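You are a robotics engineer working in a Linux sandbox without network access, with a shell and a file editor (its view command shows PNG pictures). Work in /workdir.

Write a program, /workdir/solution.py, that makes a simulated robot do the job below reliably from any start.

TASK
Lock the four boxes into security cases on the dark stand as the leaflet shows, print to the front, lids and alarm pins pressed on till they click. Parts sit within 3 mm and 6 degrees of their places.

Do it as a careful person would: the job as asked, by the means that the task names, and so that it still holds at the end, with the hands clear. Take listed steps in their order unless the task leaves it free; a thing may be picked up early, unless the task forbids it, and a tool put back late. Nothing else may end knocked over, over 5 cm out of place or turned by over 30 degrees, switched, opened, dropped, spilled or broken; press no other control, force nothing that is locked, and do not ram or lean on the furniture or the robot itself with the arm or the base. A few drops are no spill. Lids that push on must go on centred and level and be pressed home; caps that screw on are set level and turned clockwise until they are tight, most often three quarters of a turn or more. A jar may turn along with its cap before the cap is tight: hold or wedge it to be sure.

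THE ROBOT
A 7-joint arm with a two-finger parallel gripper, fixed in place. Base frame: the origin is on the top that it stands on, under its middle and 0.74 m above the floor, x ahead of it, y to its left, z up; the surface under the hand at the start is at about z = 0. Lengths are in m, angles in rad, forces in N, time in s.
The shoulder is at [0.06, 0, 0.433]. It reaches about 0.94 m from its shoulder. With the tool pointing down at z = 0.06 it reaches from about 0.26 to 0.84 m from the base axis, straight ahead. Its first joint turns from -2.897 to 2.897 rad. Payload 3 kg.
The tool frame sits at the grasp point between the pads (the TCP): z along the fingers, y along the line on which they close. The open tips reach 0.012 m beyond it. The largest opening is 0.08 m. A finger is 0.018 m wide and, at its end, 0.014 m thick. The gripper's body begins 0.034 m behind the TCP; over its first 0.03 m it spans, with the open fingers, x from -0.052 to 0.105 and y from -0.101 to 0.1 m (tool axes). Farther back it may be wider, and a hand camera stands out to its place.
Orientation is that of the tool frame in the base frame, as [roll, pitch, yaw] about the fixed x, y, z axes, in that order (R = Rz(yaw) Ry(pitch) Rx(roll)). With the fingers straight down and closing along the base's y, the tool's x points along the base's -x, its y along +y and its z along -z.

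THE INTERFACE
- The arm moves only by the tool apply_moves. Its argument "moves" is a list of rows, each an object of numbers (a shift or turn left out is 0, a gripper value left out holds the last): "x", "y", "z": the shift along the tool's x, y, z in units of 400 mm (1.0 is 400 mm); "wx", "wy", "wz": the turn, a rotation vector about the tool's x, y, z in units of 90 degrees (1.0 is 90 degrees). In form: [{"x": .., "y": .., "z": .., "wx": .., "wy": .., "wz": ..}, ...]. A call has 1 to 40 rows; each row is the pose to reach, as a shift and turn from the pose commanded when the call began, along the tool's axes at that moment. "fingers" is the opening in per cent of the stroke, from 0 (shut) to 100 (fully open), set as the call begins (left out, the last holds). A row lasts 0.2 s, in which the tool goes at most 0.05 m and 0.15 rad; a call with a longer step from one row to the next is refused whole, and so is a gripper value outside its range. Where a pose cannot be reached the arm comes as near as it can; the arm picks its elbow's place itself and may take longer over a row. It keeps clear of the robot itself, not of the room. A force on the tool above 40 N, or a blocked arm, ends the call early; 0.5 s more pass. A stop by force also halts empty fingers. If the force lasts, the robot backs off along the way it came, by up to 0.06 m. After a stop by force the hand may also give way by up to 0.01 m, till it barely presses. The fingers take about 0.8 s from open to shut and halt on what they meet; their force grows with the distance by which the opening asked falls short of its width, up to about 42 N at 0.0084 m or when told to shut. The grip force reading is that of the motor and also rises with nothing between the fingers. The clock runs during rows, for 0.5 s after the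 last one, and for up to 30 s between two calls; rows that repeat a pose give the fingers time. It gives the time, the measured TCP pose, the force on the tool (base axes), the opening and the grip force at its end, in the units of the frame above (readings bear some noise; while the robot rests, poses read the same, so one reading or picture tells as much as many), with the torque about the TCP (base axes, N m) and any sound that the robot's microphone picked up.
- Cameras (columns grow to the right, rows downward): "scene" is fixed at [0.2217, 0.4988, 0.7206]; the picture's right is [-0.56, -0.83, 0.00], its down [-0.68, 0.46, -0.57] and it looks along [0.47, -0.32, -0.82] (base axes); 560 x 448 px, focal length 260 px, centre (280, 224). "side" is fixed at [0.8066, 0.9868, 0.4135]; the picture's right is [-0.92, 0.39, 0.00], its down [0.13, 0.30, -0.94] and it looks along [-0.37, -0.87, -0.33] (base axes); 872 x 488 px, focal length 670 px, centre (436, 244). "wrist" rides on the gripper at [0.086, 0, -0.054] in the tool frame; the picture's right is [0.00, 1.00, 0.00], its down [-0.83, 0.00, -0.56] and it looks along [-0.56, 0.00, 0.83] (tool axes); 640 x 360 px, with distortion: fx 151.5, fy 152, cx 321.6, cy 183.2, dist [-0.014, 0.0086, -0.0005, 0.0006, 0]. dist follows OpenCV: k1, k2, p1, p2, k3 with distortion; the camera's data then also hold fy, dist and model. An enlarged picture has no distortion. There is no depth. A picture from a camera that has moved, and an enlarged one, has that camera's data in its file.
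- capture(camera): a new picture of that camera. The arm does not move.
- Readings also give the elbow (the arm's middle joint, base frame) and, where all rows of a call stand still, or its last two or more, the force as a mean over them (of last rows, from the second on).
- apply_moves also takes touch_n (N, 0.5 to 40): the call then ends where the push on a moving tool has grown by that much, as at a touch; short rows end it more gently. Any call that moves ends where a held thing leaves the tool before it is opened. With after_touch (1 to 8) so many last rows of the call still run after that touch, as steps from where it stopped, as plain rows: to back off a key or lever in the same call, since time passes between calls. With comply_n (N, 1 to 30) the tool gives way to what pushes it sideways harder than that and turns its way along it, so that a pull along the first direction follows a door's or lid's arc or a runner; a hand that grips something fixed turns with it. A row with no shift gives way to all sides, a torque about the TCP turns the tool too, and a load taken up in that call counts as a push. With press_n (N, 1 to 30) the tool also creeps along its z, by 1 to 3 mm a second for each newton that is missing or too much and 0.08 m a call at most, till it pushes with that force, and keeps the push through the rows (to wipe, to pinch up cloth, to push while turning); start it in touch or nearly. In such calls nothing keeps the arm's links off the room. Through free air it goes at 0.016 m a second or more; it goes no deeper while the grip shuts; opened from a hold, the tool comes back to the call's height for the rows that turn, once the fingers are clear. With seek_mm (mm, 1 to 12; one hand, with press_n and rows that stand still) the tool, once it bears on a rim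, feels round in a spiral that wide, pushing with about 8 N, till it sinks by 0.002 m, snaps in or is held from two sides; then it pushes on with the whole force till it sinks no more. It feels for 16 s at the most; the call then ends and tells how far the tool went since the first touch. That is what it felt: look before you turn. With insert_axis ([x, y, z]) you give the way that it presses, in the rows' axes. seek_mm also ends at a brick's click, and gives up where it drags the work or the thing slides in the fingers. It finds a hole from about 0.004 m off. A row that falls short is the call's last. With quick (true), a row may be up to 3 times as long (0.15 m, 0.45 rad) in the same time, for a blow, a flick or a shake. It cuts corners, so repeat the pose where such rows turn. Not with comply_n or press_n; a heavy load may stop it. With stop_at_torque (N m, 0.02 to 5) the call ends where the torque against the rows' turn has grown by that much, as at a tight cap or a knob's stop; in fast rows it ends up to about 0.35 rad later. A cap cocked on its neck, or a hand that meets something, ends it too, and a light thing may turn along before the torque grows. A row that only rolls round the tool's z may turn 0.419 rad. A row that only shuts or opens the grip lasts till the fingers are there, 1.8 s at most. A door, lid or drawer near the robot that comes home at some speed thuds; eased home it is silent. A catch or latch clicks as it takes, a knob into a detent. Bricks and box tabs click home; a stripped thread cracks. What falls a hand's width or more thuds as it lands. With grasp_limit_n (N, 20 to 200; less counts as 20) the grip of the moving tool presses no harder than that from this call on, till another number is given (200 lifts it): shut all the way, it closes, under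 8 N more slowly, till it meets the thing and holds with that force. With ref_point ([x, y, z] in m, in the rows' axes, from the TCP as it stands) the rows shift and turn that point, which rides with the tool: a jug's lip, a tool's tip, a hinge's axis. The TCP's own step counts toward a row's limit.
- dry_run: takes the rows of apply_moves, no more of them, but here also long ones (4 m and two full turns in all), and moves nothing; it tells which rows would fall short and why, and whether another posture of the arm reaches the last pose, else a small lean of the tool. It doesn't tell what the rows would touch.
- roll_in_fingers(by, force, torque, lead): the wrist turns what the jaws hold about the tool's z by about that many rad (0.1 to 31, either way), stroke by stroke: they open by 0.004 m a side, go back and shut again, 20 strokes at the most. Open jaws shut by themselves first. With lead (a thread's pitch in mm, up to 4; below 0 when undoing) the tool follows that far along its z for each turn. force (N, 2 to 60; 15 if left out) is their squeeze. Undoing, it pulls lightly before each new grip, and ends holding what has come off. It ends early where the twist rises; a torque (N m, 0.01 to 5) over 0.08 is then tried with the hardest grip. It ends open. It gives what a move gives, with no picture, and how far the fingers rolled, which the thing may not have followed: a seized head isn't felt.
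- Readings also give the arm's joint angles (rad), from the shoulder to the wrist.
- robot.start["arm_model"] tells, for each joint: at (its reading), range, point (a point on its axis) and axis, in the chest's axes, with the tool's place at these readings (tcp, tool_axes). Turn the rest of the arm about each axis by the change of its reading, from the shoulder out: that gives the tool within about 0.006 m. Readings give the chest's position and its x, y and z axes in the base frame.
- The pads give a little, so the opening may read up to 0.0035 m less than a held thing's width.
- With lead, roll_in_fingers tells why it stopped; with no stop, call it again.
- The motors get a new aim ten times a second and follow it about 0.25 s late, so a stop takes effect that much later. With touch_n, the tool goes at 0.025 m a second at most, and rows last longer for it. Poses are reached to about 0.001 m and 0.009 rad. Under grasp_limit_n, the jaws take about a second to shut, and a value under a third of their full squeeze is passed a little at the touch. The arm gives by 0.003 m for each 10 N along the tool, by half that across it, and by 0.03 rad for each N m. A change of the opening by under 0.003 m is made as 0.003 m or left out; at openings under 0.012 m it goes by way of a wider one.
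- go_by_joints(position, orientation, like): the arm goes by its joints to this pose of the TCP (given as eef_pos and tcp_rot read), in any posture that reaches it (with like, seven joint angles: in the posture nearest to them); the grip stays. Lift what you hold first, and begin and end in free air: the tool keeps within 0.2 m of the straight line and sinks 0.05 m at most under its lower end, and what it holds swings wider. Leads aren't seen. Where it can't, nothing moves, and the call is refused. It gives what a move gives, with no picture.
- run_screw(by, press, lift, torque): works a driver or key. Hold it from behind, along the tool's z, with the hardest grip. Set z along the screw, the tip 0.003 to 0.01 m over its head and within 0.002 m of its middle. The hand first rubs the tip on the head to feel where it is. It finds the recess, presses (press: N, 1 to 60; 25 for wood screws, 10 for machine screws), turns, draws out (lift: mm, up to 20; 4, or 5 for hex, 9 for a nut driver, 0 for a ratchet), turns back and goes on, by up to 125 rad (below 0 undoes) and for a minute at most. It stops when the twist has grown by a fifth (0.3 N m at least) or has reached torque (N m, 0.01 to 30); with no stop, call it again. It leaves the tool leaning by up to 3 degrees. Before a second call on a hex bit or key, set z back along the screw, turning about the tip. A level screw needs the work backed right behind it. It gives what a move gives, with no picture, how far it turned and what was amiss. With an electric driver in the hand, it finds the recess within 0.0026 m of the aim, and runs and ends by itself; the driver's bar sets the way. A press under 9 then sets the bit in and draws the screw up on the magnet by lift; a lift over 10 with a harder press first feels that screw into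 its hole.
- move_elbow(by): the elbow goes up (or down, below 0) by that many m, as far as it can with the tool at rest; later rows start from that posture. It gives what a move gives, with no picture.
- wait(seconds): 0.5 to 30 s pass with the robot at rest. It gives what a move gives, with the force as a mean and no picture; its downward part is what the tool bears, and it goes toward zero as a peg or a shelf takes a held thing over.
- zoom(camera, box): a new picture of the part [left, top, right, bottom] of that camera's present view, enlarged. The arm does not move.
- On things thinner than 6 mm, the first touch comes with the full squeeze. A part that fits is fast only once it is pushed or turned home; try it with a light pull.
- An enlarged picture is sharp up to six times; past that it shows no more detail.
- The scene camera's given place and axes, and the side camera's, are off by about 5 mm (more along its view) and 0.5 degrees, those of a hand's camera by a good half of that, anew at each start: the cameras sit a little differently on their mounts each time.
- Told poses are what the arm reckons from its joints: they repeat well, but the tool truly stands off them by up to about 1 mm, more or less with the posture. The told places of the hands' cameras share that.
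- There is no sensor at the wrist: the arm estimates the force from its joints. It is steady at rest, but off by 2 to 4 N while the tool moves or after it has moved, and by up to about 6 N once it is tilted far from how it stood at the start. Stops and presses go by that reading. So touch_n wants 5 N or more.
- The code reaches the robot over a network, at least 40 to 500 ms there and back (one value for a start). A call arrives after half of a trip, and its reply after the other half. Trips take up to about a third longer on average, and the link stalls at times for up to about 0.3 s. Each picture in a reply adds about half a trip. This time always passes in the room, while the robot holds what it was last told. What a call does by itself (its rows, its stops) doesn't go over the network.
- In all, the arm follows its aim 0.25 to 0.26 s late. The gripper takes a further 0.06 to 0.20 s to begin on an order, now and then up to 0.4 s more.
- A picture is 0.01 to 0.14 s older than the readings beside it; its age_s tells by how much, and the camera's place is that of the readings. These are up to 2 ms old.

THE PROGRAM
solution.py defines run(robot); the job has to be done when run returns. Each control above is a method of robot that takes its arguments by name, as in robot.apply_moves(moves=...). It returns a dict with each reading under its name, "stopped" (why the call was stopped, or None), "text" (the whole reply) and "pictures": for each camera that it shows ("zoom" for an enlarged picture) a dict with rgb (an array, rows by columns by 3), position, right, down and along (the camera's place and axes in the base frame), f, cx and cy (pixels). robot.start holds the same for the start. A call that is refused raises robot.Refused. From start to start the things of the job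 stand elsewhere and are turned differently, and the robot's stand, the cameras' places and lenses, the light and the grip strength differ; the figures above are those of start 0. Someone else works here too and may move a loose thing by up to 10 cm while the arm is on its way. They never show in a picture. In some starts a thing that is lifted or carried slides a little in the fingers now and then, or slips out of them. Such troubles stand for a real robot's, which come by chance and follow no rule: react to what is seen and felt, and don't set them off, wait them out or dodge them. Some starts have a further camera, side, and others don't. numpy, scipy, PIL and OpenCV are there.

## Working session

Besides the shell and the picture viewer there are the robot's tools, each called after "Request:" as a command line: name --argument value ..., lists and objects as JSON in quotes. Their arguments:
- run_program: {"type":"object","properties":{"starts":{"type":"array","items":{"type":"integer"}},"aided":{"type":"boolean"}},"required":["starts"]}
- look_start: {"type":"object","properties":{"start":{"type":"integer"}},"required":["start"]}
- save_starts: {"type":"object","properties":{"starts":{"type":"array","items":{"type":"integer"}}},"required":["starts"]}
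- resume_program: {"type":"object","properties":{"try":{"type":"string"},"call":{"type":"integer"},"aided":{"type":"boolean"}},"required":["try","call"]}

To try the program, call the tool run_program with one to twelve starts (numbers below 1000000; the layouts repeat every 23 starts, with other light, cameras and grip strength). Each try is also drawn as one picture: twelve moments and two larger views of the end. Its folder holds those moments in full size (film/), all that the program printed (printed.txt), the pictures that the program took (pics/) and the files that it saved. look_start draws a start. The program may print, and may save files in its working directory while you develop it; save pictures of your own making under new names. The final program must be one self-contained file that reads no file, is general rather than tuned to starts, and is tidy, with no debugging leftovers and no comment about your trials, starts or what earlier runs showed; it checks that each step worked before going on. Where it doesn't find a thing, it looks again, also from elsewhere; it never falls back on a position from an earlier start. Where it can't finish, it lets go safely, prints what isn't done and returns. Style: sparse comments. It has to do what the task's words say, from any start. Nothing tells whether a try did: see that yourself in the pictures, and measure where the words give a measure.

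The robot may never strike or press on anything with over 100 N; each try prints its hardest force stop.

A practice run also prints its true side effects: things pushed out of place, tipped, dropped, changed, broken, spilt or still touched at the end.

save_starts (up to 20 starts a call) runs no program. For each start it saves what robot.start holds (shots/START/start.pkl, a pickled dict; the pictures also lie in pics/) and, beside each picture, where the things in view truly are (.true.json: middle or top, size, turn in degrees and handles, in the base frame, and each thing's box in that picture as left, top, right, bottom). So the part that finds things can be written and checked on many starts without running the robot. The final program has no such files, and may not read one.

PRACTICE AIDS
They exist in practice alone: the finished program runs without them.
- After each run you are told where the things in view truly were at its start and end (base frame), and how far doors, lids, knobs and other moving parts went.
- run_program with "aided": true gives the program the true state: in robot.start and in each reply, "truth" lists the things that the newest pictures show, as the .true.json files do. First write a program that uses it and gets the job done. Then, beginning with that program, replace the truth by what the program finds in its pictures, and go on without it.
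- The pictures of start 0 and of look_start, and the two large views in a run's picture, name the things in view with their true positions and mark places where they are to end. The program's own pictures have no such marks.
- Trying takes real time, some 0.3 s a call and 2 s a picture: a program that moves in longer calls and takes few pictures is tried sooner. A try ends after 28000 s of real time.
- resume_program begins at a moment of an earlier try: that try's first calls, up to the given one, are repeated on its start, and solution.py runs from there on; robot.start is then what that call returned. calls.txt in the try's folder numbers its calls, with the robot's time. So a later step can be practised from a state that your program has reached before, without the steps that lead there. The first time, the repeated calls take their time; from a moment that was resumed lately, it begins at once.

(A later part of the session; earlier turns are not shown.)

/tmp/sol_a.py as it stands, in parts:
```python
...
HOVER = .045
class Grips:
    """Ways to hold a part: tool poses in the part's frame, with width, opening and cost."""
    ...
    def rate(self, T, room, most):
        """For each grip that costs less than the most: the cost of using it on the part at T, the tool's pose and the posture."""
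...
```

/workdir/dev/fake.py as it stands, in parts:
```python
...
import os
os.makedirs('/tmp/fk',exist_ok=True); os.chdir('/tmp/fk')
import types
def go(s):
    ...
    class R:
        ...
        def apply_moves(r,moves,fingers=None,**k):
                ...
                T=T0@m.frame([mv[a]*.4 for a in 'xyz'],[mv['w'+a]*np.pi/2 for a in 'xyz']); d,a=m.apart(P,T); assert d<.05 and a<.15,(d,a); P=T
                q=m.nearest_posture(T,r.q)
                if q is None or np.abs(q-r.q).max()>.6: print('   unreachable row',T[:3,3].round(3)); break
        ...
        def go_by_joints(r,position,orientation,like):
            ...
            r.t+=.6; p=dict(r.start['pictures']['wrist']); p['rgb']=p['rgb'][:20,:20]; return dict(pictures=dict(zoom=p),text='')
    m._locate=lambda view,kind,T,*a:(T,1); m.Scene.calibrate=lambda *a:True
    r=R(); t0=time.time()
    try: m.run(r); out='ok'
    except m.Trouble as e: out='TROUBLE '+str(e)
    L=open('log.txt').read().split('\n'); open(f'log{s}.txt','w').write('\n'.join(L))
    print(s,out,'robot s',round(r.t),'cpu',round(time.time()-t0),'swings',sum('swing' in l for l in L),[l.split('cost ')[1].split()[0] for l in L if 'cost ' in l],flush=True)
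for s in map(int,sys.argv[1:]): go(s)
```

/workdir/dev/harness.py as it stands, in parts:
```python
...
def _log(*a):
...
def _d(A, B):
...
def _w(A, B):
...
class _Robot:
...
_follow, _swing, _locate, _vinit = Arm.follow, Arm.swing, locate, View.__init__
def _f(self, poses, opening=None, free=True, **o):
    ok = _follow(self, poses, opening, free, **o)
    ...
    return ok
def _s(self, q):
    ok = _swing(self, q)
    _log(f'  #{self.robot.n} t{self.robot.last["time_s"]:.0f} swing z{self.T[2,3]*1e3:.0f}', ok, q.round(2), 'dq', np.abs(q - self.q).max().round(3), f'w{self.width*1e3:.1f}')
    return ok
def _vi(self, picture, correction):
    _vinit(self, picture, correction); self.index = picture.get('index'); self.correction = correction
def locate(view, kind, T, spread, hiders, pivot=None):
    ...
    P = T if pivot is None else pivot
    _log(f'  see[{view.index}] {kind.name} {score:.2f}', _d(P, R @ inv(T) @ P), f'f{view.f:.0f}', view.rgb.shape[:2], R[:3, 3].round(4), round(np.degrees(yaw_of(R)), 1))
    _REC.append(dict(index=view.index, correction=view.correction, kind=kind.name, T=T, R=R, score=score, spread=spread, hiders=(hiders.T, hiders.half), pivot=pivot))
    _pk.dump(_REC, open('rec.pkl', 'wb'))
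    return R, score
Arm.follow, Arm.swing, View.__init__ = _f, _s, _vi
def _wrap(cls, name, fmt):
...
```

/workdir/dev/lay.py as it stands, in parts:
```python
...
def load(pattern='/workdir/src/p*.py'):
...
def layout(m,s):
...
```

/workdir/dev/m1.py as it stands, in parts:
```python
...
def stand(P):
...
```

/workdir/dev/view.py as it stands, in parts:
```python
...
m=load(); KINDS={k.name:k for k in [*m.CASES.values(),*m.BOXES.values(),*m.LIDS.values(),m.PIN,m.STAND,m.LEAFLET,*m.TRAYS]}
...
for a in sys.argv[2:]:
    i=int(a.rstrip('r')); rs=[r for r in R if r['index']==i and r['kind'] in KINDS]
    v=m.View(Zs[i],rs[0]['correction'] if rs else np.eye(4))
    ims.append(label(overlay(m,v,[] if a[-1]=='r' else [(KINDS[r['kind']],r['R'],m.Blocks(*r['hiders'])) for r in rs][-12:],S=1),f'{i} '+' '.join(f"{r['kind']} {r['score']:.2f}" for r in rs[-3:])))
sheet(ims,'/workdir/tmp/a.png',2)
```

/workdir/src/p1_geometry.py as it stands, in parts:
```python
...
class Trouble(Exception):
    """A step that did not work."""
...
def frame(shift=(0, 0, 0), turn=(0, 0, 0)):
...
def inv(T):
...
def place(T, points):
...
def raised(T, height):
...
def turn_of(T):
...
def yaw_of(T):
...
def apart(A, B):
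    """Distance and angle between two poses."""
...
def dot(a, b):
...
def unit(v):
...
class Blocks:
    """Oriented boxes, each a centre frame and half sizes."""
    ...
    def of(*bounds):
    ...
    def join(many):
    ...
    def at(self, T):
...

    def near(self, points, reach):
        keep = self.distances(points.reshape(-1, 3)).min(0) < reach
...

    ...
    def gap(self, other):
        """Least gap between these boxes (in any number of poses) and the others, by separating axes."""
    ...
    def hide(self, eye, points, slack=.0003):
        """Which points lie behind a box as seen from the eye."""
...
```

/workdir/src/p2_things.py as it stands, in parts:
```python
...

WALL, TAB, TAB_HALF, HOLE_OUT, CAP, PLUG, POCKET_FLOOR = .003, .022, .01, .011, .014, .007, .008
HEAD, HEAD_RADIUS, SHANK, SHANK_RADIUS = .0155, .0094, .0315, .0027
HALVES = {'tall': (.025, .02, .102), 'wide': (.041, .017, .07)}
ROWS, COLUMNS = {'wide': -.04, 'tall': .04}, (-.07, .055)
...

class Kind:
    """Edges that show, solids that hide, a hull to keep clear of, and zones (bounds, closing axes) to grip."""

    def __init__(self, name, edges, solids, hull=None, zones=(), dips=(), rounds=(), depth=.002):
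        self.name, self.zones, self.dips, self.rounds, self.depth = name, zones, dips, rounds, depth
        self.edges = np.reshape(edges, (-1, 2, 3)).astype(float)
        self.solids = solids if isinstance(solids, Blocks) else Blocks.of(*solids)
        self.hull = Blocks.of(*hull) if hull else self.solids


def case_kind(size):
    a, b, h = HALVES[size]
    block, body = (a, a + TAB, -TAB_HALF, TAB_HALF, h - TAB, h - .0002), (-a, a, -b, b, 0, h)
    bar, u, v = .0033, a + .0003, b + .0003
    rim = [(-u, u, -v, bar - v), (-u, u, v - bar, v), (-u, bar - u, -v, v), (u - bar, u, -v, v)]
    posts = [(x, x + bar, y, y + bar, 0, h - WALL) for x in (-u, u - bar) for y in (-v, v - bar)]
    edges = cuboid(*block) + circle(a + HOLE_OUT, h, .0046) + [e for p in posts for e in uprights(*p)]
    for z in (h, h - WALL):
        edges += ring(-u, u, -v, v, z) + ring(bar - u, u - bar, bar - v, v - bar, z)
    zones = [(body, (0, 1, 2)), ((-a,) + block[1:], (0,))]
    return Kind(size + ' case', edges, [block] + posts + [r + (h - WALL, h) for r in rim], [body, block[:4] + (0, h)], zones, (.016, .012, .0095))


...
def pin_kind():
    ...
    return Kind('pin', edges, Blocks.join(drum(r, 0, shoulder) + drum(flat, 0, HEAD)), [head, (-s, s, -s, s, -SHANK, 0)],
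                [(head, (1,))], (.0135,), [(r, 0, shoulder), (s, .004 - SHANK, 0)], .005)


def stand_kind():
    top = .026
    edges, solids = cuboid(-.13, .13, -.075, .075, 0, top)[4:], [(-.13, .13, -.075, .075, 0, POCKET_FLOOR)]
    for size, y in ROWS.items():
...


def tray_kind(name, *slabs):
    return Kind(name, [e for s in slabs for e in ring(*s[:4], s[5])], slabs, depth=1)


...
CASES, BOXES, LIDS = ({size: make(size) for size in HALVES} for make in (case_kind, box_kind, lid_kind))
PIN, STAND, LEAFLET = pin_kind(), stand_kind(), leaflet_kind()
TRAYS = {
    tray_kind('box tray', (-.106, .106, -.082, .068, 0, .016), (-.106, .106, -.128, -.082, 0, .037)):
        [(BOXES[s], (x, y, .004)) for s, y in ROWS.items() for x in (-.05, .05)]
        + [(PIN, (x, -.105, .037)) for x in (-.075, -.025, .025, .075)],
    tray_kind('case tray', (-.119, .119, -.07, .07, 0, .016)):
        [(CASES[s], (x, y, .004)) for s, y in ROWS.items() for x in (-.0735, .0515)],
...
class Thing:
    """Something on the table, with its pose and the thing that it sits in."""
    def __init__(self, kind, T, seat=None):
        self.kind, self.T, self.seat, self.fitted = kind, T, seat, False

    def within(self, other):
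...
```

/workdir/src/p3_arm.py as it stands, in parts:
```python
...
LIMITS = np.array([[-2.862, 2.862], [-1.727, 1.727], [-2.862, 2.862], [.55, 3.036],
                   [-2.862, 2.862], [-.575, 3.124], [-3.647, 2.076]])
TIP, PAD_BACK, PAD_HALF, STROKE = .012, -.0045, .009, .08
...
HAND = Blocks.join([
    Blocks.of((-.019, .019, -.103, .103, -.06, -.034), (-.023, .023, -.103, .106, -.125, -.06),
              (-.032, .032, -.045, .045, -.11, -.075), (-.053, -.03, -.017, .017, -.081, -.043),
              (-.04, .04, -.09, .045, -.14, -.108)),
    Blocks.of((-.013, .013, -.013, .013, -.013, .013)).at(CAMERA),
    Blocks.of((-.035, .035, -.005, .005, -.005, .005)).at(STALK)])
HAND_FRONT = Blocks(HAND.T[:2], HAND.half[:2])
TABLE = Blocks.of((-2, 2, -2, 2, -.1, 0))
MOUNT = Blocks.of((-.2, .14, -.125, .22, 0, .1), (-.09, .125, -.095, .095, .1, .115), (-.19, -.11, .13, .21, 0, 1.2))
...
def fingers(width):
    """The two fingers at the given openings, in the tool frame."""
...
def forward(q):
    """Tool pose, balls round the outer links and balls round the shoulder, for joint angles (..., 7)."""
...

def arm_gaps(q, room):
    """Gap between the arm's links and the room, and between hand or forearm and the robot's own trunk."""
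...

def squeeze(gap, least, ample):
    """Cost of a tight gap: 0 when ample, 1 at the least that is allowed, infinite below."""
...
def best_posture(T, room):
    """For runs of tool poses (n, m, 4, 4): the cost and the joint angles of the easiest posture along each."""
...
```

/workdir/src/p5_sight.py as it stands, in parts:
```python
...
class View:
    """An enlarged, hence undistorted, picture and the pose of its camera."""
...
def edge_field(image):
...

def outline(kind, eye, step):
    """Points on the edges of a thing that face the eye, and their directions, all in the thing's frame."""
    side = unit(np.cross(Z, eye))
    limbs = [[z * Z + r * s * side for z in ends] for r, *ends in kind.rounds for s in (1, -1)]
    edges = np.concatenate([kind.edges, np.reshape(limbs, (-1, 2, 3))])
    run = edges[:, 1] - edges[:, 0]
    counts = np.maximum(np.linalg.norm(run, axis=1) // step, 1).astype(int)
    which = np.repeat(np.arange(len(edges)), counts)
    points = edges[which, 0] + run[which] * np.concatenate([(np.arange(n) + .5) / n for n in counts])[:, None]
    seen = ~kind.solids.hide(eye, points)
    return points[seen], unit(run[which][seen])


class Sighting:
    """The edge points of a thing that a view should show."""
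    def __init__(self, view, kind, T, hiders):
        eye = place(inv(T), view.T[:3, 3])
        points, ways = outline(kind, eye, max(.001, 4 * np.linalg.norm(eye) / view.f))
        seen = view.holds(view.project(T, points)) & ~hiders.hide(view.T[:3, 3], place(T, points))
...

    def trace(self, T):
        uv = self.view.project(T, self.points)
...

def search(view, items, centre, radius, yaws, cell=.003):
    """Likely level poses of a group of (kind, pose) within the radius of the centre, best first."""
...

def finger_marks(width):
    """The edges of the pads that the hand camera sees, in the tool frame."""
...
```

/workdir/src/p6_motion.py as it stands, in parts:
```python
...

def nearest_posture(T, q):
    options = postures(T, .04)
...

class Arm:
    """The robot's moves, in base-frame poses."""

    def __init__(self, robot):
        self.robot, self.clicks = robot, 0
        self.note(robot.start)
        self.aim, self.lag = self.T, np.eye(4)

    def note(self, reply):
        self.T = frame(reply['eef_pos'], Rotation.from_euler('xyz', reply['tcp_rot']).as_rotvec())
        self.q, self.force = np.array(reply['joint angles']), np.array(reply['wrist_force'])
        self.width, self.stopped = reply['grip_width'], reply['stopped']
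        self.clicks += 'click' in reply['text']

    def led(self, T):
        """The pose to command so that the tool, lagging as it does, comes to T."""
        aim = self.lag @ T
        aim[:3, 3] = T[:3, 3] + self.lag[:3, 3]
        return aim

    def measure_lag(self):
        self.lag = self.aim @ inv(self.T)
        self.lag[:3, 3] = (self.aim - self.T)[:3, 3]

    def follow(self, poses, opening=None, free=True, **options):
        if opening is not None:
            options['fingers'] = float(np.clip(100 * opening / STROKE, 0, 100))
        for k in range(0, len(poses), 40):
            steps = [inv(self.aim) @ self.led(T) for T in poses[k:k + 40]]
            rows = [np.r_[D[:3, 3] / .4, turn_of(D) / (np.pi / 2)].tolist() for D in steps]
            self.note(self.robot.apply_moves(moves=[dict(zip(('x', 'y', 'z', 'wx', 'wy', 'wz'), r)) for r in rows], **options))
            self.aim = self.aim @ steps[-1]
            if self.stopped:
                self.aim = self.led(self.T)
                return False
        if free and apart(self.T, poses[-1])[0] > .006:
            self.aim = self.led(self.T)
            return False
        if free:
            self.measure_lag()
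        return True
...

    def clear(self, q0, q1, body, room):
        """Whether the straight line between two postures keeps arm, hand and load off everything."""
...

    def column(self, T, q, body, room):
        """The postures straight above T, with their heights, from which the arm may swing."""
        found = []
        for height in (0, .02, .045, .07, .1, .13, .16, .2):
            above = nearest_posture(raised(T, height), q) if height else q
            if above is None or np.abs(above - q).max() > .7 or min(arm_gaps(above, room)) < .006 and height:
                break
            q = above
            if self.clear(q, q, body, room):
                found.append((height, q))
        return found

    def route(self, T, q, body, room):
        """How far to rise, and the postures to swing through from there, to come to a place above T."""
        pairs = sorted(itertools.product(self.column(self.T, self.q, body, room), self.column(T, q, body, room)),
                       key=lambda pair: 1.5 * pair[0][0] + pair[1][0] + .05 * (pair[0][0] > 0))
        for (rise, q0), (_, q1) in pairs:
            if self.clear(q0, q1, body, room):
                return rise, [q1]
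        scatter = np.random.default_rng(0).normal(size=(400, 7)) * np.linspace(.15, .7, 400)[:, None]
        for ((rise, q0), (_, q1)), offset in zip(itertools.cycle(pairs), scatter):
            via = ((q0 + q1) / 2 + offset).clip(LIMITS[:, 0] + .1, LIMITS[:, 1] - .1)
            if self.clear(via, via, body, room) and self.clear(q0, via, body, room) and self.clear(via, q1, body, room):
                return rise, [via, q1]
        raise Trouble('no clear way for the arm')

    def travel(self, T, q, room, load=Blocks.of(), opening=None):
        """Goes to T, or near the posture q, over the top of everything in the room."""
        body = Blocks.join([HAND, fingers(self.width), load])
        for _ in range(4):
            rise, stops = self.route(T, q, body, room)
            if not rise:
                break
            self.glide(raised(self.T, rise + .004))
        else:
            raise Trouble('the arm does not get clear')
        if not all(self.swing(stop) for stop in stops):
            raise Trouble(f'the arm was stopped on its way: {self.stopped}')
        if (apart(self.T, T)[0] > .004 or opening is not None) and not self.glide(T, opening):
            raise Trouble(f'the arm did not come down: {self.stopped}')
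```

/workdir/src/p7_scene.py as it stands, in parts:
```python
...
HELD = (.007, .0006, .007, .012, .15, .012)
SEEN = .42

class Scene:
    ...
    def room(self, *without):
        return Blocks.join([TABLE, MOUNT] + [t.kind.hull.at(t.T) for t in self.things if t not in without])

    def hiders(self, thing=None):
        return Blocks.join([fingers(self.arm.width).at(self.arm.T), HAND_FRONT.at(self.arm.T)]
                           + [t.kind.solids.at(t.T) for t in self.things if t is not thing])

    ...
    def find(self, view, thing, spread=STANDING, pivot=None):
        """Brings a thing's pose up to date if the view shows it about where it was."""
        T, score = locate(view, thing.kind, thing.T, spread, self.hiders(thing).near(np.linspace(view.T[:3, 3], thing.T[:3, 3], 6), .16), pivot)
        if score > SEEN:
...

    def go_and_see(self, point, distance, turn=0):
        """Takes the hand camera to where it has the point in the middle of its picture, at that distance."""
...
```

View /workdir/tmp/a.png

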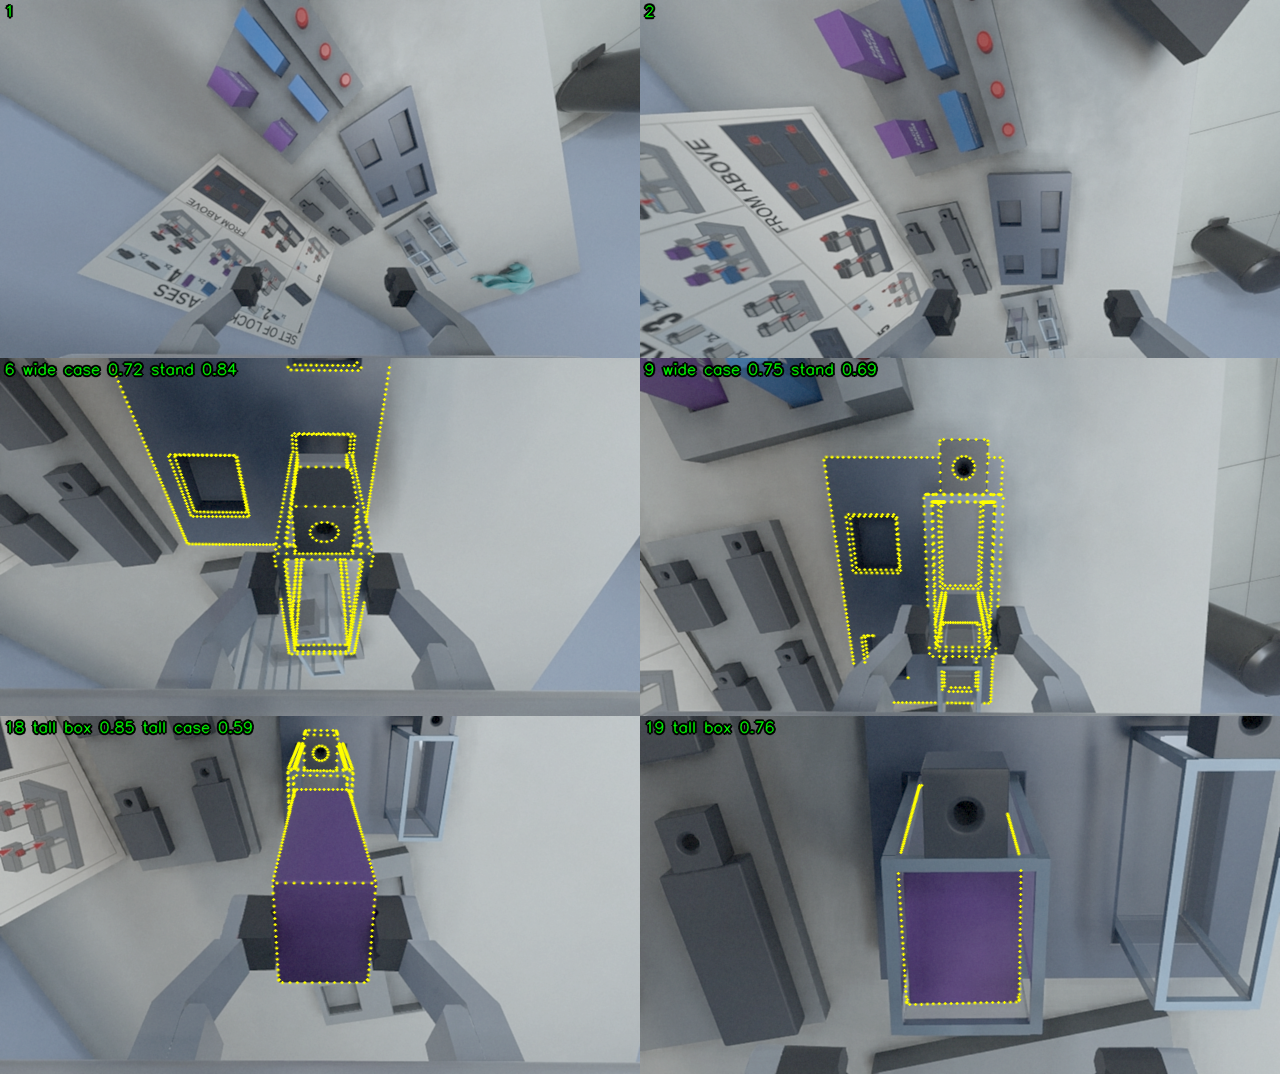

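```bash
cd /workdir && python3 - <<'EOF'
s=open('src/p2_things.py').read()
old=s[s.index("class Kind:"):s.index("def case_kind")]
new='''class Kind:
    """Edges that show, solids that hide, a hull to keep clear of, and zones (bounds, closing axes) to grip."""

    def __init__(self, name, edges, solids, hull=None, zones=(), dips=(), rounds=()):
        self.name, self.zones, self.dips, self.rounds = name, zones, dips, rounds
        self.edges = self.tops = np.reshape(edges, (-1, 2, 3)).astype(float)
        self.solids = solids if isinstance(solids, Blocks) else Blocks.of(*solids)
        self.hull = Blocks.of(*hull) if hull else self.solids

    @staticmethod
    def group(members):
        """One shape made of (kind, pose) pairs; its tops are the level edges that show from anywhere above."""
        edges = [place(T, kind.edges) for kind, T in members]
        whole = Kind(members[0][0].name, np.concatenate(edges), Blocks.join([kind.solids.at(T) for kind, T in members]))
        whole.tops = np.concatenate([e[e[..., 2].min(1) > e[..., 2].max() - (.002 if kind.zones or kind is STAND else 1)]
                                     for e, (kind, _) in zip(edges, members)])
        return whole


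'''
s=s.replace(old,new).replace(", depth=1)",")").replace(", (s, .004 - SHANK, 0)], .005)",", (s, .004 - SHANK, 0)])")
s=s.replace("e[..., 2].max() - (.002 if","e[..., 2].max() - (.0035 if kind is PIN else .002 if")
s=s.replace("self.kind, self.T, self.seat, self.fitted = kind, T, seat, False","self.kind, self.T, self.seat = kind, T, seat\n        self.fitted = self.lost = False")
s=s.replace("WALL, TAB, TAB_HALF, HOLE_OUT, CAP, PLUG, POCKET_FLOOR = .003, .022, .01, .011, .014, .007, .008","WALL, FLOOR, TAB, TAB_HALF, HOLE_OUT, CAP, PLUG = .003, .004, .022, .01, .011, .014, .007\nSTAND_TOP, POCKET_FLOOR = .026, .008")
s=s.replace("    top = .026\n","    top = STAND_TOP\n")
open('src/p2_things.py','w').write(s)

s=open('src/p3_arm.py').read()
s=s.replace("def arm_gaps(",'''def track(T, q):
    """The posture for the tool pose T that the arm comes to from q with the least motion, or None."""
    for _ in range(25):
        poses = forward(q + 1e-5 * np.eye(8, 7, -1))[0]
        errors = np.c_[(T - poses)[:, :3, 3], .3 * Rotation.from_matrix((T @ inv(poses))[:, :3, :3]).as_rotvec()]
        if np.linalg.norm(errors[0]) < 1e-4:
            return q
        J = (errors[0] - errors[1:]).T / 1e-5
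        give = J * (np.minimum(q - LIMITS[:, 0], LIMITS[:, 1] - q) / .1).clip(.02, 1)
        q = (q + give.T @ np.linalg.solve(J @ give.T + 1e-4 * np.eye(6), errors[0])).clip(*LIMITS.T)
    return None


def arm_gaps(''')
open('src/p3_arm.py','w').write(s)

s=open('src/p5_sight.py').read()
old=s[s.index("def outline("):s.index("class Sighting:")]
new='''def dots(edges, step):
    """Points along edges, and the edges' directions there."""
    run = edges[:, 1] - edges[:, 0]
    counts = np.maximum(np.linalg.norm(run, axis=1) // step, 1).astype(int)
    which = np.repeat(np.arange(len(edges)), counts)
    return edges[which, 0] + run[which] * np.concatenate([(np.arange(n) + .5) / n for n in counts])[:, None], unit(run[which])


'''
s=s.replace(old,new)
old=s[s.index("        points, ways = outline(kind, eye, max("):s.index("    def trace(")]
new='''        side = unit(np.cross(Z, eye))
        limbs = np.reshape([[z * Z + r * s * side for z in ends] for r, *ends in kind.rounds for s in (1, -1)], (-1, 2, 3))
        points, ways = dots(np.concatenate([kind.edges, limbs]), max(.001, 4 * np.linalg.norm(eye) / view.f))
        facing = ~kind.solids.hide(eye, points)
        seen = facing & view.holds(view.project(T, points)) & ~hiders.hide(view.T[:3, 3], place(T, points))
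        self.view, self.points, self.ways = view, points[seen], ways[seen]
        self.share = seen.sum() / facing.sum() if seen.sum() >= 12 else 0

'''
s=s.replace(old,new)
old=s[s.index("def search("):s.index("def finger_marks")]
new='''def search(view, group, centre, radius, cell=.004, yaws=np.arange(72) * np.pi / 36):
    """Likely level poses of a group within the radius of the centre, best first."""
    points, ways = dots(group.tops, 2.5 * cell)
    points, ways = points[np.abs(ways[:, 2]) < .3], ways[np.abs(ways[:, 2]) < .3]
    n, rim = int(radius / cell), int(np.linalg.norm(points[:, :2], axis=1).max() / cell) + 2
    ticks = np.arange(-n - rim, n + rim + 1) * cell
    ground = np.stack(np.broadcast_arrays(ticks[None] + centre[0], ticks[:, None] + centre[1], 0), -1)
    image = cv2.GaussianBlur(view.image, (0, 0), max(.3 * view.f * cell / np.linalg.norm(view.T[:3, 3] - centre), .3))
    levels, level_of = np.unique(np.round((points[:, 2] + centre[2]) / cell) * cell, return_inverse=True)
    fields = [edge_field(read(image, uv))[0] * view.holds(uv)[..., None]
              for uv in (view.project(np.eye(4), ground + level * Z) for level in levels)]
    found = []
    for yaw in yaws:
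        T, total = frame(turn=yaw * Z), 0
        cells = np.round(place(T, points)[:, :2] / cell).astype(int) + rim
        for (i, j), way, level in zip(cells, doubled(place(T, ways)).astype(np.float32), level_of):
            total = total + fields[level][j:j + 2 * n + 1, i:i + 2 * n + 1] @ way
        j, i = np.unravel_index(total.argmax(), total.shape)
        found.append((total[j, i], frame(ground[j + rim, i + rim] + centre[2] * Z, yaw * Z)))
    best = []
    for _, T in sorted(found, key=lambda f: -f[0]):
        if all(apart(T, B)[0] > .015 or apart(T, B)[1] > .3 for B in best):
            best.append(T)
    return best[:3]


'''
s=s.replace(old,new)
open('src/p5_sight.py','w').write(s)

s=open('src/p6_motion.py').read()
old=s[s.index("def nearest_posture"):s.index("    def clear(")]
new='''class Arm:
    """The robot's moves, in base-frame poses."""

    def __init__(self, robot):
        self.robot, self.clicks, self.least_width = robot, 0, -1
        self.note(robot.start)
        self.aim = self.T

    def note(self, reply, aim=None):
        self.T = frame(reply['eef_pos'], Rotation.from_euler('xyz', reply['tcp_rot']).as_rotvec())
        self.q, self.force = np.array(reply['joint angles']), np.array(reply['wrist_force'])
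        self.width, self.stopped = reply['grip_width'], reply['stopped']
        self.aim = self.T if self.stopped else aim
        self.clicks += 'click' in reply['text']
        if self.width < self.least_width:
            raise Trouble('the part slipped out of the fingers')

    def follow(self, poses, opening=None, **options):
        """Runs through the poses; false if the arm was stopped."""
        if opening is not None:
            options['fingers'] = float(np.clip(100 * opening / STROKE, 0, 100))
        for k in range(0, len(poses), 40):
            part = poses[k:k + 40]
            rows = [np.r_[D[:3, 3] / .4, turn_of(D) / (np.pi / 2)].tolist() for D in inv(self.aim) @ part]
            moves = [dict(zip(('x', 'y', 'z', 'wx', 'wy', 'wz'), row)) for row in rows]
            self.note(self.robot.apply_moves(moves=moves, **options), part[-1])
            if self.stopped:
                return False
        return True

    def glide(self, T, opening=None):
        """Goes straight to T through free air."""
        if not self.follow(eased(self.aim, T), opening) or apart(self.T, T)[0] > .004:
            self.aim = self.T
            raise Trouble('the arm fell short of its aim')

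    def feel(self, T, pace, force):
        """Goes straight toward T; false if it met that force on the way."""
        return self.follow(steady(self.aim, T, pace), touch_n=force)

    def grip(self, opening):
        self.least_width = -1
        self.follow([self.aim], opening)

    def swing(self, q):
        """Goes to a posture along the straight line between the joint angles."""
        T = forward(q)[0]
        try:
            self.note(self.robot.go_by_joints(position=T[:3, 3].tolist(), like=q.tolist(),
                                              orientation=Rotation.from_matrix(T[:3, :3]).as_euler('xyz').tolist()), T)
        except self.robot.Refused:
            self.follow(list(forward(np.linspace(self.q, q, int(np.abs(q - self.q).sum() / .06) + 2))[0]))
        if self.stopped:
            raise Trouble('the arm was stopped on its way')

'''
s=s.replace(old,new)
old=s[s.index("    def column("):]
new='''    def column(self, T, q, body, room):
        """The postures straight above T, with their heights, from which the arm may swing."""
        found = []
        for height in np.arange(0, .25, .02):
            q = track(raised(T, height), q)
            if q is None or height and min(arm_gaps(q, room)) < .006:
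                break
            if self.clear(q, q, body, room):
                found.append((height, q))
        return found

    def route(self, T, q, body, room):
        """How far to rise, and the postures to swing through from there, to come to a place above T."""
        def cost(pair):
            (rise, _), (drop, _) = pair
            return max(self.T[2, 3] + rise, T[2, 3] + drop) + .3 * (rise + drop) + .02 * (rise > 0)

        pairs = sorted(itertools.product(self.column(forward(self.q)[0], self.q, body, room), self.column(T, q, body, room)), key=cost)
        for (rise, q0), (_, q1) in pairs:
            if self.clear(q0, q1, body, room):
                return rise, [q1]
        scatter = np.random.default_rng(0).normal(size=(600, 7)) * np.linspace(.15, .8, 600)[:, None]
        for ((rise, q0), (_, q1)), offset in zip(itertools.cycle(pairs), scatter):
            via = ((q0 + q1) / 2 + offset).clip(LIMITS[:, 0] + .1, LIMITS[:, 1] - .1)
            if self.clear(via, via, body, room) and self.clear(q0, via, body, room) and self.clear(via, q1, body, room):
                return rise, [via, q1]
        raise Trouble('no clear way for the arm')

    def travel(self, T, q, room, load=Blocks.of()):
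        """Goes over everything in the room to T or to a place straight above it, in a posture like q."""
        body = Blocks.join([HAND, fingers(self.width), load])
        for _ in range(4):
            rise, stops = self.route(T, q, body, room)
            if not rise:
                for stop in stops:
                    self.swing(stop)
                return
            self.glide(raised(self.aim, rise + .003))
        raise Trouble('the arm does not get clear')
'''
s=s.replace(old,new)
open('src/p6_motion.py','w').write(s)

s=open('src/p7_scene.py').read()
s=s.replace("SEEN = .42","ROUGH = (.012, .012, .004, .01, .01, .08)\nSEEN = .5")
old=s[s.index("    def go_and_see("):]
new='''    def go_and_see(self, points, room=None, avoid=()):
        """Takes the hand camera to where it sees these points from near by, and from a new side."""
        room, options = room or self.room(), []
        middle = (points.min(0) + points.max(0)) / 2
        for yaw, tilt, distance in itertools.product(np.arange(12) * np.pi / 6, np.arange(-.9, .6, .24), (.16, .22, .3, .4, .5, .6)):
            T = frame(turn=yaw * Z) @ frame(turn=(np.pi + tilt) * Y)
            T[:3, 3] = middle - place(T @ self.mount, distance * unit(Z - .2 * Y))
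            eye, local = (T @ self.mount)[:3, 3], place(inv(T @ self.mount), points)
            slope = local[:, :2] / np.maximum(local[:, 2:], 1e-3)
            missed = (np.abs(slope[:, 0]) > 1.5) | (slope[:, 1] < -1.1) | (slope[:, 1] > .35) | room.hide(eye, points + .003 * Z)
            repeated = sum(max(dot(unit(eye - middle), unit(old - middle)) - .8, 0) for old in avoid)
            options.append((T, 6 * missed.mean() + 2 * distance + 1 - unit(eye - middle)[2] + 6 * repeated))
        T, cost = map(np.array, zip(*options))
        extra, q = best_posture(T[:, None], room)
        cost += .5 * extra + squeeze(Blocks.join([HAND, fingers(STROKE)]).at(T).gap(room), .025, .04)
        cost += .08 * np.nan_to_num(np.abs(q[:, 0] - self.arm.q)).max(1)
        if not np.isfinite(cost.min()):
            raise Trouble('no place to look from')
        self.arm.travel(T[cost.argmin()], q[cost.argmin(), 0], room)
        return (self.arm.T @ self.mount)[:3, 3]

    def family(self, root):
        return [t for t in self.things if t.within(root)]

    def seek(self, root, views, centre, radius, hiders=Blocks.of()):
        """Searches the views for a thing together with what sits in it; gives how well it was seen."""
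        group = Kind.group([(t.kind, inv(root.T) @ t.T) for t in self.family(root)])
        best = (root.T, 0)
        for view in views:
            for T in search(view, group, centre * (1, 1, 0), radius):
                T, score = locate(view, group, T, ROUGH, hiders)
                best = max(best, (T, score * min(2 * Sighting(view, group, T, hiders).share, 1) ** .5), key=lambda b: b[1])
        if best[1] > SEEN:
            self.shift(root, frame(best[0][:3, 3] * (1, 1, 0), yaw_of(best[0]) * Z))
        return best[1]

    def corners(self, things):
        return np.concatenate([t.kind.hull.at(t.T).corners() for t in things])

    def survey(self):
        """Finds the stand, the trays with their parts and the leaflet, and calibrates the hand camera."""
        arm, aloft = self.arm, Blocks.join([MOUNT, TABLE.at(frame(.27 * Z))])
        self.stand, self.leaflet, self.trays = self.add(STAND, np.eye(4)), self.add(LEAFLET, np.eye(4)), {}
        for kind, pockets in TRAYS.items():
            self.trays[kind.name] = tray = self.add(kind, np.eye(4))
            for part, spot in pockets:
                self.add(part, frame(spot), tray)
        arm.glide(raised(arm.T, max(.32 - arm.T[2, 3], 0)), STROKE)
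        missing = [self.stand, *self.trays.values(), self.leaflet]
        views = [View(p, np.eye(4)) for p in self.robot.start['pictures'].values()]
        for bearing in (0, -.9, .9, -1.8, 1.8, None):
            missing = [t for t in missing if self.seek(t, views, .3 * X, .72) < SURE]
            if not missing or bearing is None:
                break
            area = place(frame(turn=bearing * Z), np.array([[x, y, 0] for x in (.2, .8) for y in (-.35, .35)]))
            self.go_and_see(area, aloft)
            views = [self.look(area)]
        if missing:
            raise Trouble('not found: ' + ', '.join(t.kind.name for t in missing))
        eyes = []
        for _ in range(3):
            eyes.append(self.go_and_see(self.corners(self.things[:1] + self.things[2:]), avoid=eyes))
            if self.seek(self.stand, [self.look(self.corners([self.stand]), .06)], self.stand.T[:3, 3], .12) > SEEN and self.calibrate(self.stand):
                return self.review(eyes[-1:])
        raise Trouble('the stand is not seen well')

    def review(self, eyes=()):
        """Looks at everything again, from other sides if need be; parts that are not in their places count as lost."""
        eyes, todo = list(eyes), [t for t in self.things if not t.lost]
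        for attempt in range(3):
            if attempt or not eyes:
                eyes.append(self.go_and_see(self.corners([t for t in todo if t.kind is not LEAFLET] or todo), avoid=eyes))
            for root in [t for t in self.things if t.seat is None and any(u.within(t) for u in todo)]:
                family = self.family(root)
                view = self.look(self.corners(family), .03)
                if root in todo and not root.kind.zones:
                    hand = Blocks.join([fingers(self.arm.width).at(self.arm.T), HAND_FRONT.at(self.arm.T)])
                    if self.seek(root, [view], root.T[:3, 3], .03, hand) < SURE:
                        wide = self.look(self.corners(family), .13)
                        if self.seek(root, [wide], root.T[:3, 3], .13, hand) < SEEN:
                            continue
                        view = self.look(self.corners(family), .03)
                    todo.remove(root)
                todo = [t for t in todo if not (t in family and (t.fitted or self.find(view, t)))]
            if not [t for t in todo if t.kind is not LEAFLET]:
                break
        for thing in todo:
            if thing.kind.zones:
                thing.lost, thing.seat = True, None
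'''
s=s.replace(old,new)
s=s.replace("SEEN = .5","SEEN, SURE = .5, .62")
s=s.replace('''        T, score = locate(view, thing.kind, thing.T, spread, self''','''        if thing.kind is PIN and pivot is None:
            spread = (*spread[:5], 1e-3)
        T, score = locate(view, thing.kind, thing.T, spread, self''')
s=s.replace("for t in self.things if t not in without])","for t in self.things if t not in without and not t.lost])").replace("for t in self.things if t is not thing])","for t in self.things if t is not thing and not t.lost])")
open('src/p7_scene.py','w').write(s)

s=open('src/p1_geometry.py').read()
s=s.replace("    def near(self",'''    def corners(self):
        return place(self.T, self.half[:, None] * np.array(list(itertools.product((-1, 1), repeat=3)))).reshape(-1, 3)

    def near(self''')
open('src/p1_geometry.py','w').write(s)
EOF
cat > src/p8_job.py <<'EOF'


# ---------------------------------------------------------------- the job

class Step:
    """Where a part is to go: its pose in its seat, how deep it goes in, and whether it is pressed till it clicks."""

    def __init__(self, kind, seat, spot, depth=0, press=False):
        self.kind, self.seat, self.spot, self.depth, self.press = kind, seat, spot, depth, press
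        # The fingers do not fit into a case, so a box slides the last of its way.
        self.slide = .0225 if kind in BOXES.values() and depth else 0

    def home(self):
        return self.seat.T @ self.spot

    def release(self):
        return raised(self.home(), self.slide)


class Plan:
    """The cheapest grip for taking a part to a step, given the ratings of all grips at both ends."""

    def __init__(self, part, step, grips, take, put):
        total = grips.cost + take[0] + put[0]
        g = total.argmin()
        self.part, self.step, self.cost, self.width, self.opening = part, step, total[g], grips.width[g], grips.opening[g]
        self.grip, self.q_take, self.q_put = inv(part.T) @ take[1][g], take[2][g], put[2][g]
        self.spin = inv(step.release()) @ put[1][g] @ inv(self.grip)


class Job:
    def __init__(self, robot):
        self.arm = Arm(robot)
        self.scene = Scene(robot, self.arm)
        self.grips = {kind: Grips(kind) for kind in (*CASES.values(), *BOXES.values(), *LIDS.values(), PIN)}

    def plans(self, parts, steps, most):
        grips = self.grips[steps[0].kind]
        takes = [grips.rate(p.T, self.scene.room(p), most) for p in parts]
        puts = [grips.rate(s.release(), self.scene.room(), most) for s in steps]
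        return [[Plan(p, s, grips, take, put) for p, take in zip(parts, takes)] for s, put in zip(steps, puts)]

    def loose(self, kind):
        return [t for t in self.scene.things if t.kind is kind and not t.fitted and not t.lost]

    def choose(self, steps):
        """The plan for the first of these like steps that leaves the easiest ones for the rest."""
        parts = self.loose(steps[0].kind)
        if not parts:
            raise Trouble(f'no {steps[0].kind.name} is found')
        for most in (.4, 1.4, np.inf):
            table = self.plans(parts, steps, most)
            best = min(([row[k] for row, k in zip(table, order)] for order in itertools.permutations(range(len(parts)))),
                       key=lambda plans: sum(min(p.cost, 100) ** 2 for p in plans))
            if max(p.cost for p in best) < most + .4:
                break
        if not np.isfinite(best[0].cost):
            raise Trouble(f'no grip for the {steps[0].kind.name}')
        return best[0]

    def pick(self, plan):
        arm, scene, part = self.arm, self.scene, plan.part
        arm.travel(raised(part.T @ plan.grip, HOVER), plan.q_take, scene.room())
        if not scene.find(scene.look_at(part), part):
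            raise Trouble(f'the {part.kind.name} is not where it was')
        tool = part.T @ plan.grip
        arm.glide(raised(tool, .02), plan.opening)
        if abs(arm.width - plan.opening) > .003:
            arm.grip(plan.opening)
        if not arm.feel(tool, .005, 9):
            raise Trouble(f'the fingers met something at the {part.kind.name}')
        arm.grip(0)
        if not -.004 < arm.width - plan.width < .003:
            raise Trouble(f'the {part.kind.name} is not in the fingers')
        self.origin = Step(part.kind, part.seat, inv(part.seat.T) @ part.T)
        self.load, self.held, arm.least_width = part, inv(plan.grip), plan.width - .006

    def put(self, plan):
        arm, scene, part, step = self.arm, self.scene, plan.part, plan.step
        entry = step.depth - step.slide
        above = raised(step.release() @ plan.spin @ plan.grip, entry + .02)
        arm.travel(above, plan.q_put, scene.room(part), part.kind.hull.at(self.held))
        if apart(arm.T, above)[0] > .025:
            arm.glide(above)
        part.T, part.seat = arm.T @ self.held, None
        view = scene.look(np.concatenate([place(part.T, part.kind.edges), place(step.home(), part.kind.edges)]), .02)
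        if not scene.find(view, part, HELD, arm.T):
            raise Trouble('the part is not seen in the fingers')
        if step.depth and not scene.find(view, step.seat):
            raise Trouble('the seat is not seen')
        self.held = inv(arm.T) @ part.T
        tool = step.release() @ plan.spin @ inv(self.held)
        arm.glide(raised(tool, entry + .004))
        if not arm.feel(raised(tool, max(entry - .004, -.001)), .002, 8) and step.depth:
            raise Trouble('it does not go in')
        if step.press:
            arm.follow(steady(arm.aim, tool, .003))
            for d in (.003, .006, .009):
                clicks = arm.clicks
                arm.follow(steady(arm.aim, raised(tool, -d), .0016))
                if arm.clicks > clicks:
                    break
            arm.follow([tool])
        elif step.depth:
            arm.feel(tool, .005, 10)
        arm.grip(plan.opening)
        part.T, part.seat, part.fitted, self.load = step.home(), step.seat, bool(step.depth), None
        arm.glide(raised(tool, HOVER))
        scene.find(scene.look_at(part), part, (.003, .003, .006, .02, .02, .05))

    def carry_out(self, make_plan):
        for attempt in range(3):
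            self.load = None
            try:
                plan = make_plan()
                self.pick(plan)
                return self.put(plan)
            except Trouble as trouble:
                print(trouble)
                if self.load and self.arm.width > self.arm.least_width:
                    raise
                if self.load:
                    self.load.T, self.load.seat = self.origin.home(), self.origin.seat
                    self.arm.grip(STROKE * .7)
                self.scene.review()
                if any(t.lost for t in self.scene.things):
                    raise
        raise Trouble('gave up')

    def fit(self, steps):
        for k in range(len(steps)):
            self.carry_out(lambda: self.choose(steps[k:]))

    def make_way(self, blockers, steps):
        """Sets aside, on the emptied side of the case tray, the lids that the blockers would leave no room to take."""
        scene, kind = self.scene, steps[0].kind
        spots = [Step(kind, scene.trays['case tray'], frame((x, -.035, .016 + PLUG), yaw * Z))
                 for x in (-.0735, -.011, .0515) for yaw in (np.pi / 2, -np.pi / 2)]

        def later(lid, T):
            things, ghost = scene.things, Thing(kind, T)
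            scene.things = [t for t in things if t is not lid and t.kind is not blockers[0].kind] + [Thing(b.kind, b.home()) for b in blockers]
            cost = max(row[0].cost for row in self.plans([ghost], steps, 1))
            scene.things = things
            return cost

        def aside(lid):
            free = [s for s in spots if kind.hull.at(s.home()).gap(scene.room(lid, s.seat)) > .005]
            options = [row[0] for row in self.plans([lid], free, 2.5)]
            plan = min(options, key=lambda p: p.cost + min(later(lid, p.step.home()), 5))
            if not np.isfinite(plan.cost):
                raise Trouble('no place to set the lid aside')
            return plan

        for lid in self.loose(kind):
            if later(lid, lid.T) > .8:
                self.carry_out(lambda: aside(lid))

    def seats(self, kind):
        return [t for t in self.scene.things if t.kind is kind and t.fitted]

    def lid_steps(self, size):
        return [Step(LIDS[size], case, frame(HALVES[size][2] * Z), PLUG, True) for case in self.seats(CASES[size])]

    def work(self):
        wide, tall = ([Step(CASES[size], self.scene.stand, frame((x, ROWS[size], POCKET_FLOOR)), STAND_TOP - POCKET_FLOOR)
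                       for x in COLUMNS] for size in ('wide', 'tall'))
        self.fit(wide)
        self.make_way(tall, self.lid_steps('wide'))
        self.fit(tall)
        for size in ('tall', 'wide'):
            self.fit([Step(BOXES[size], case, frame(FLOOR * Z), HALVES[size][2] - FLOOR) for case in self.seats(CASES[size])])
        for size in ('wide', 'tall'):
            self.fit(self.lid_steps(size))
        self.fit([Step(PIN, lid, frame((HALVES[size][0] + HOLE_OUT, 0, CAP)), SHANK, True)
                  for size in ('wide', 'tall') for lid in self.seats(LIDS[size])])
EOF
python3 - <<'EOF'
s=open('/workdir/dev/harness.py').read()
old=s[s.index("def _f(self"):s.index("def _s(self")]
new='''def _f(self, poses, opening=None, **o):
    ok = None
    try:
        ok = _follow(self, poses, opening, **o)
        return ok
    finally:
        _log(f'  #{self.robot.n} t{self.robot.last["time_s"]:.0f} n{len(poses)} z{poses[-1][2,3]*1e3:.1f}', '' if opening is None else f'o{opening*1e3:.0f}', '' if ok else 'FAIL', _w(poses[-1], self.T), 'F', self.force.round(0), f'w{self.width*1e3:.1f}', *o.values())
'''
s=s.replace(old,new)
old=s[s.index("def _s(self"):s.index("def _vi(")]
new='''def _s(self, q):
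    try: _swing(self, q)
    finally: _log(f'  #{self.robot.n} t{self.robot.last["time_s"]:.0f} swing', (self.T[:3,3]*1e3).round(), q.round(1), 'dq', np.abs(q - self.q).max().round(2), f'w{self.width*1e3:.1f}')
'''
s=s.replace(old,new).replace("f'f{view.f:.0f}', view.rgb.shape[:2], R[:3, 3].round(4)","f'f{view.f:.0f}', (R[:3, 3]*1e3).round(1)")
s=s.replace("hiders=(hiders.T, hiders.half), pivot=pivot))","hiders=(hiders.T, hiders.half), pivot=pivot, edges=kind.edges, solids=(kind.solids.T, kind.solids.half), rounds=kind.rounds))")
s=s.replace("    _pk.dump(_REC, open('rec.pkl', 'wb'))\n","")
s+='''_wrap(Job, 'pick', lambda s, p: f'{p.part.kind.name} cost {p.cost:.2f} tcp {(p.grip[:3, 3] * 1e3).round()} x {p.grip[:3, 0].round(2)}' + ('' if p.step.depth else ' ASIDE'))
_wrap(Job, 'put', lambda s, *a: '')
_wrap(Scene, 'review', lambda s, *a: '')
_print = print
def print(*a, **k):
    _print(*a, **k)
    if 'file' not in k: _log('PRINT', *a)
'''
open('/workdir/dev/harness.py','w').write(s)
s=open('/workdir/dev/view.py').read()
s=s.replace(" and r['kind'] in KINDS]","]").replace("(KINDS[r['kind']],r['R'],m.Blocks(*r['hiders'])) for r in rs]","(m.Kind('',r['edges'],m.Blocks(*r['solids']),rounds=r['rounds']),r['R'],m.Blocks(*r['hiders'])) for r in rs if r['score']>float(__import__('os').environ.get('TH',0))]")
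open('/workdir/dev/view.py','w').write(s)
s=open('/workdir/dev/fake.py').read()
s=s.replace("q=m.nearest_posture(T,r.q)","q=m.track(T,r.q)").replace("m.Scene.calibrate=lambda *a:True","""m.Scene.calibrate=lambda *a:True
    LL=layout(m,s); LL['leaflet']=LL['lid tray']@m.frame((.1,.075,0))
    def seek(self,root,*a): self.shift(root,LL[root.kind.name]); return 1
    m.Scene.seek=seek""")
open('/workdir/dev/fake.py','w').write(s)
EOF
cat > dev/main.py <<'EOF'
def run(robot):
    robot = _Robot(robot); job = Job(robot)
    try:
        job.scene.survey(); _log('correction', _d(np.eye(4), job.scene.correction))
        job.work(); print('done')
    except Trouble as e:
        print('TROUBLE', e)
        if _FAKE: raise
    finally:
        _pk.dump(_REC, open('rec.pkl', 'wb'))
import os as _os
_FAKE = _os.getcwd().startswith('/tmp/fk')
EOF
sed -i "s#os.makedirs('/tmp/fk',exist_ok=True); os.chdir('/tmp/fk')#D=f'/tmp/fk{os.getpid()}'; os.makedirs(D,exist_ok=True); os.chdir(D)#; s#open(f'log{s}.txt','w')#open(f'/tmp/fk/log{s}.txt','w')#; s#\[l.split('cost ')\[1\].split()\[0\] for l in L if 'cost ' in l\]#' '.join(l.split('cost ')[1].split()[0]+'A'*('ASIDE' in l) for l in L if 'cost ' in l)#" dev/fake.py
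dev/build.sh dev dev/main.py; export OMP_NUM_THREADS=1; python3 dev/fake.py 0 9 4 > /tmp/a.txt 2>&1 & OMP_NUM_THREADS=1 python3 dev/fake.py 1 13 7 > /tmp/b.txt 2>&1; wait; cat /tmp/a.txt /tmp/b.txt
```

```text
1180 solution.py
no clear way for the arm
TROUBLE no clear way for the arm
0 TROUBLE no clear way for the arm robot s 317 cpu 38 swings 28 1.33 0.94 0.01A 0.07 0.01 0.18 0.01 0.47 0.12 0.18 0.02 0.64 0.64 0.53
   unreachable row [ 0.255 -0.087  0.17 ]
the arm fell short of its aim
no tall box is found
no tall box is found
TROUBLE gave up
9 TROUBLE gave up robot s 214 cpu 36 swings 21 0.94 1.53 0.01A 0.07A 0.13 0.62 0.45 0.73
done
4 ok robot s 421 cpu 60 swings 35 1.80 1.13 0.08A 0.71 0.04 0.03 0.18 1.17 0.10 0.08 0.04 0.66 0.66 0.19 0.09 0.41 0.67
   unreachable row [ 0.218 -0.177  0.159]
the arm fell short of its aim
TROUBLE the arm fell short of its aim
1 TROUBLE the arm fell short of its aim robot s 350 cpu 45 swings 31 1.09 0.93 0.01A 0.06A 0.01 0.01 0.08 0.03 0.46 0.19 0.01 0.01 0.65 0.65 0.32
no clear way for the arm
TROUBLE no clear way for the arm
13 TROUBLE no clear way for the arm robot s 378 cpu 69 swings 32 0.92 1.10 0.01A 0.14A 0.01 0.01 0.26 0.08 0.29 0.57 0.01 0.01 0.64 0.64 0.35 0.54
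no place to set the lid aside
no place to set the lid aside
no place to set the lid aside
TROUBLE gave up
7 TROUBLE gave up robot s 86 cpu 41 swings 10 1.80 1.13 0.08A
```

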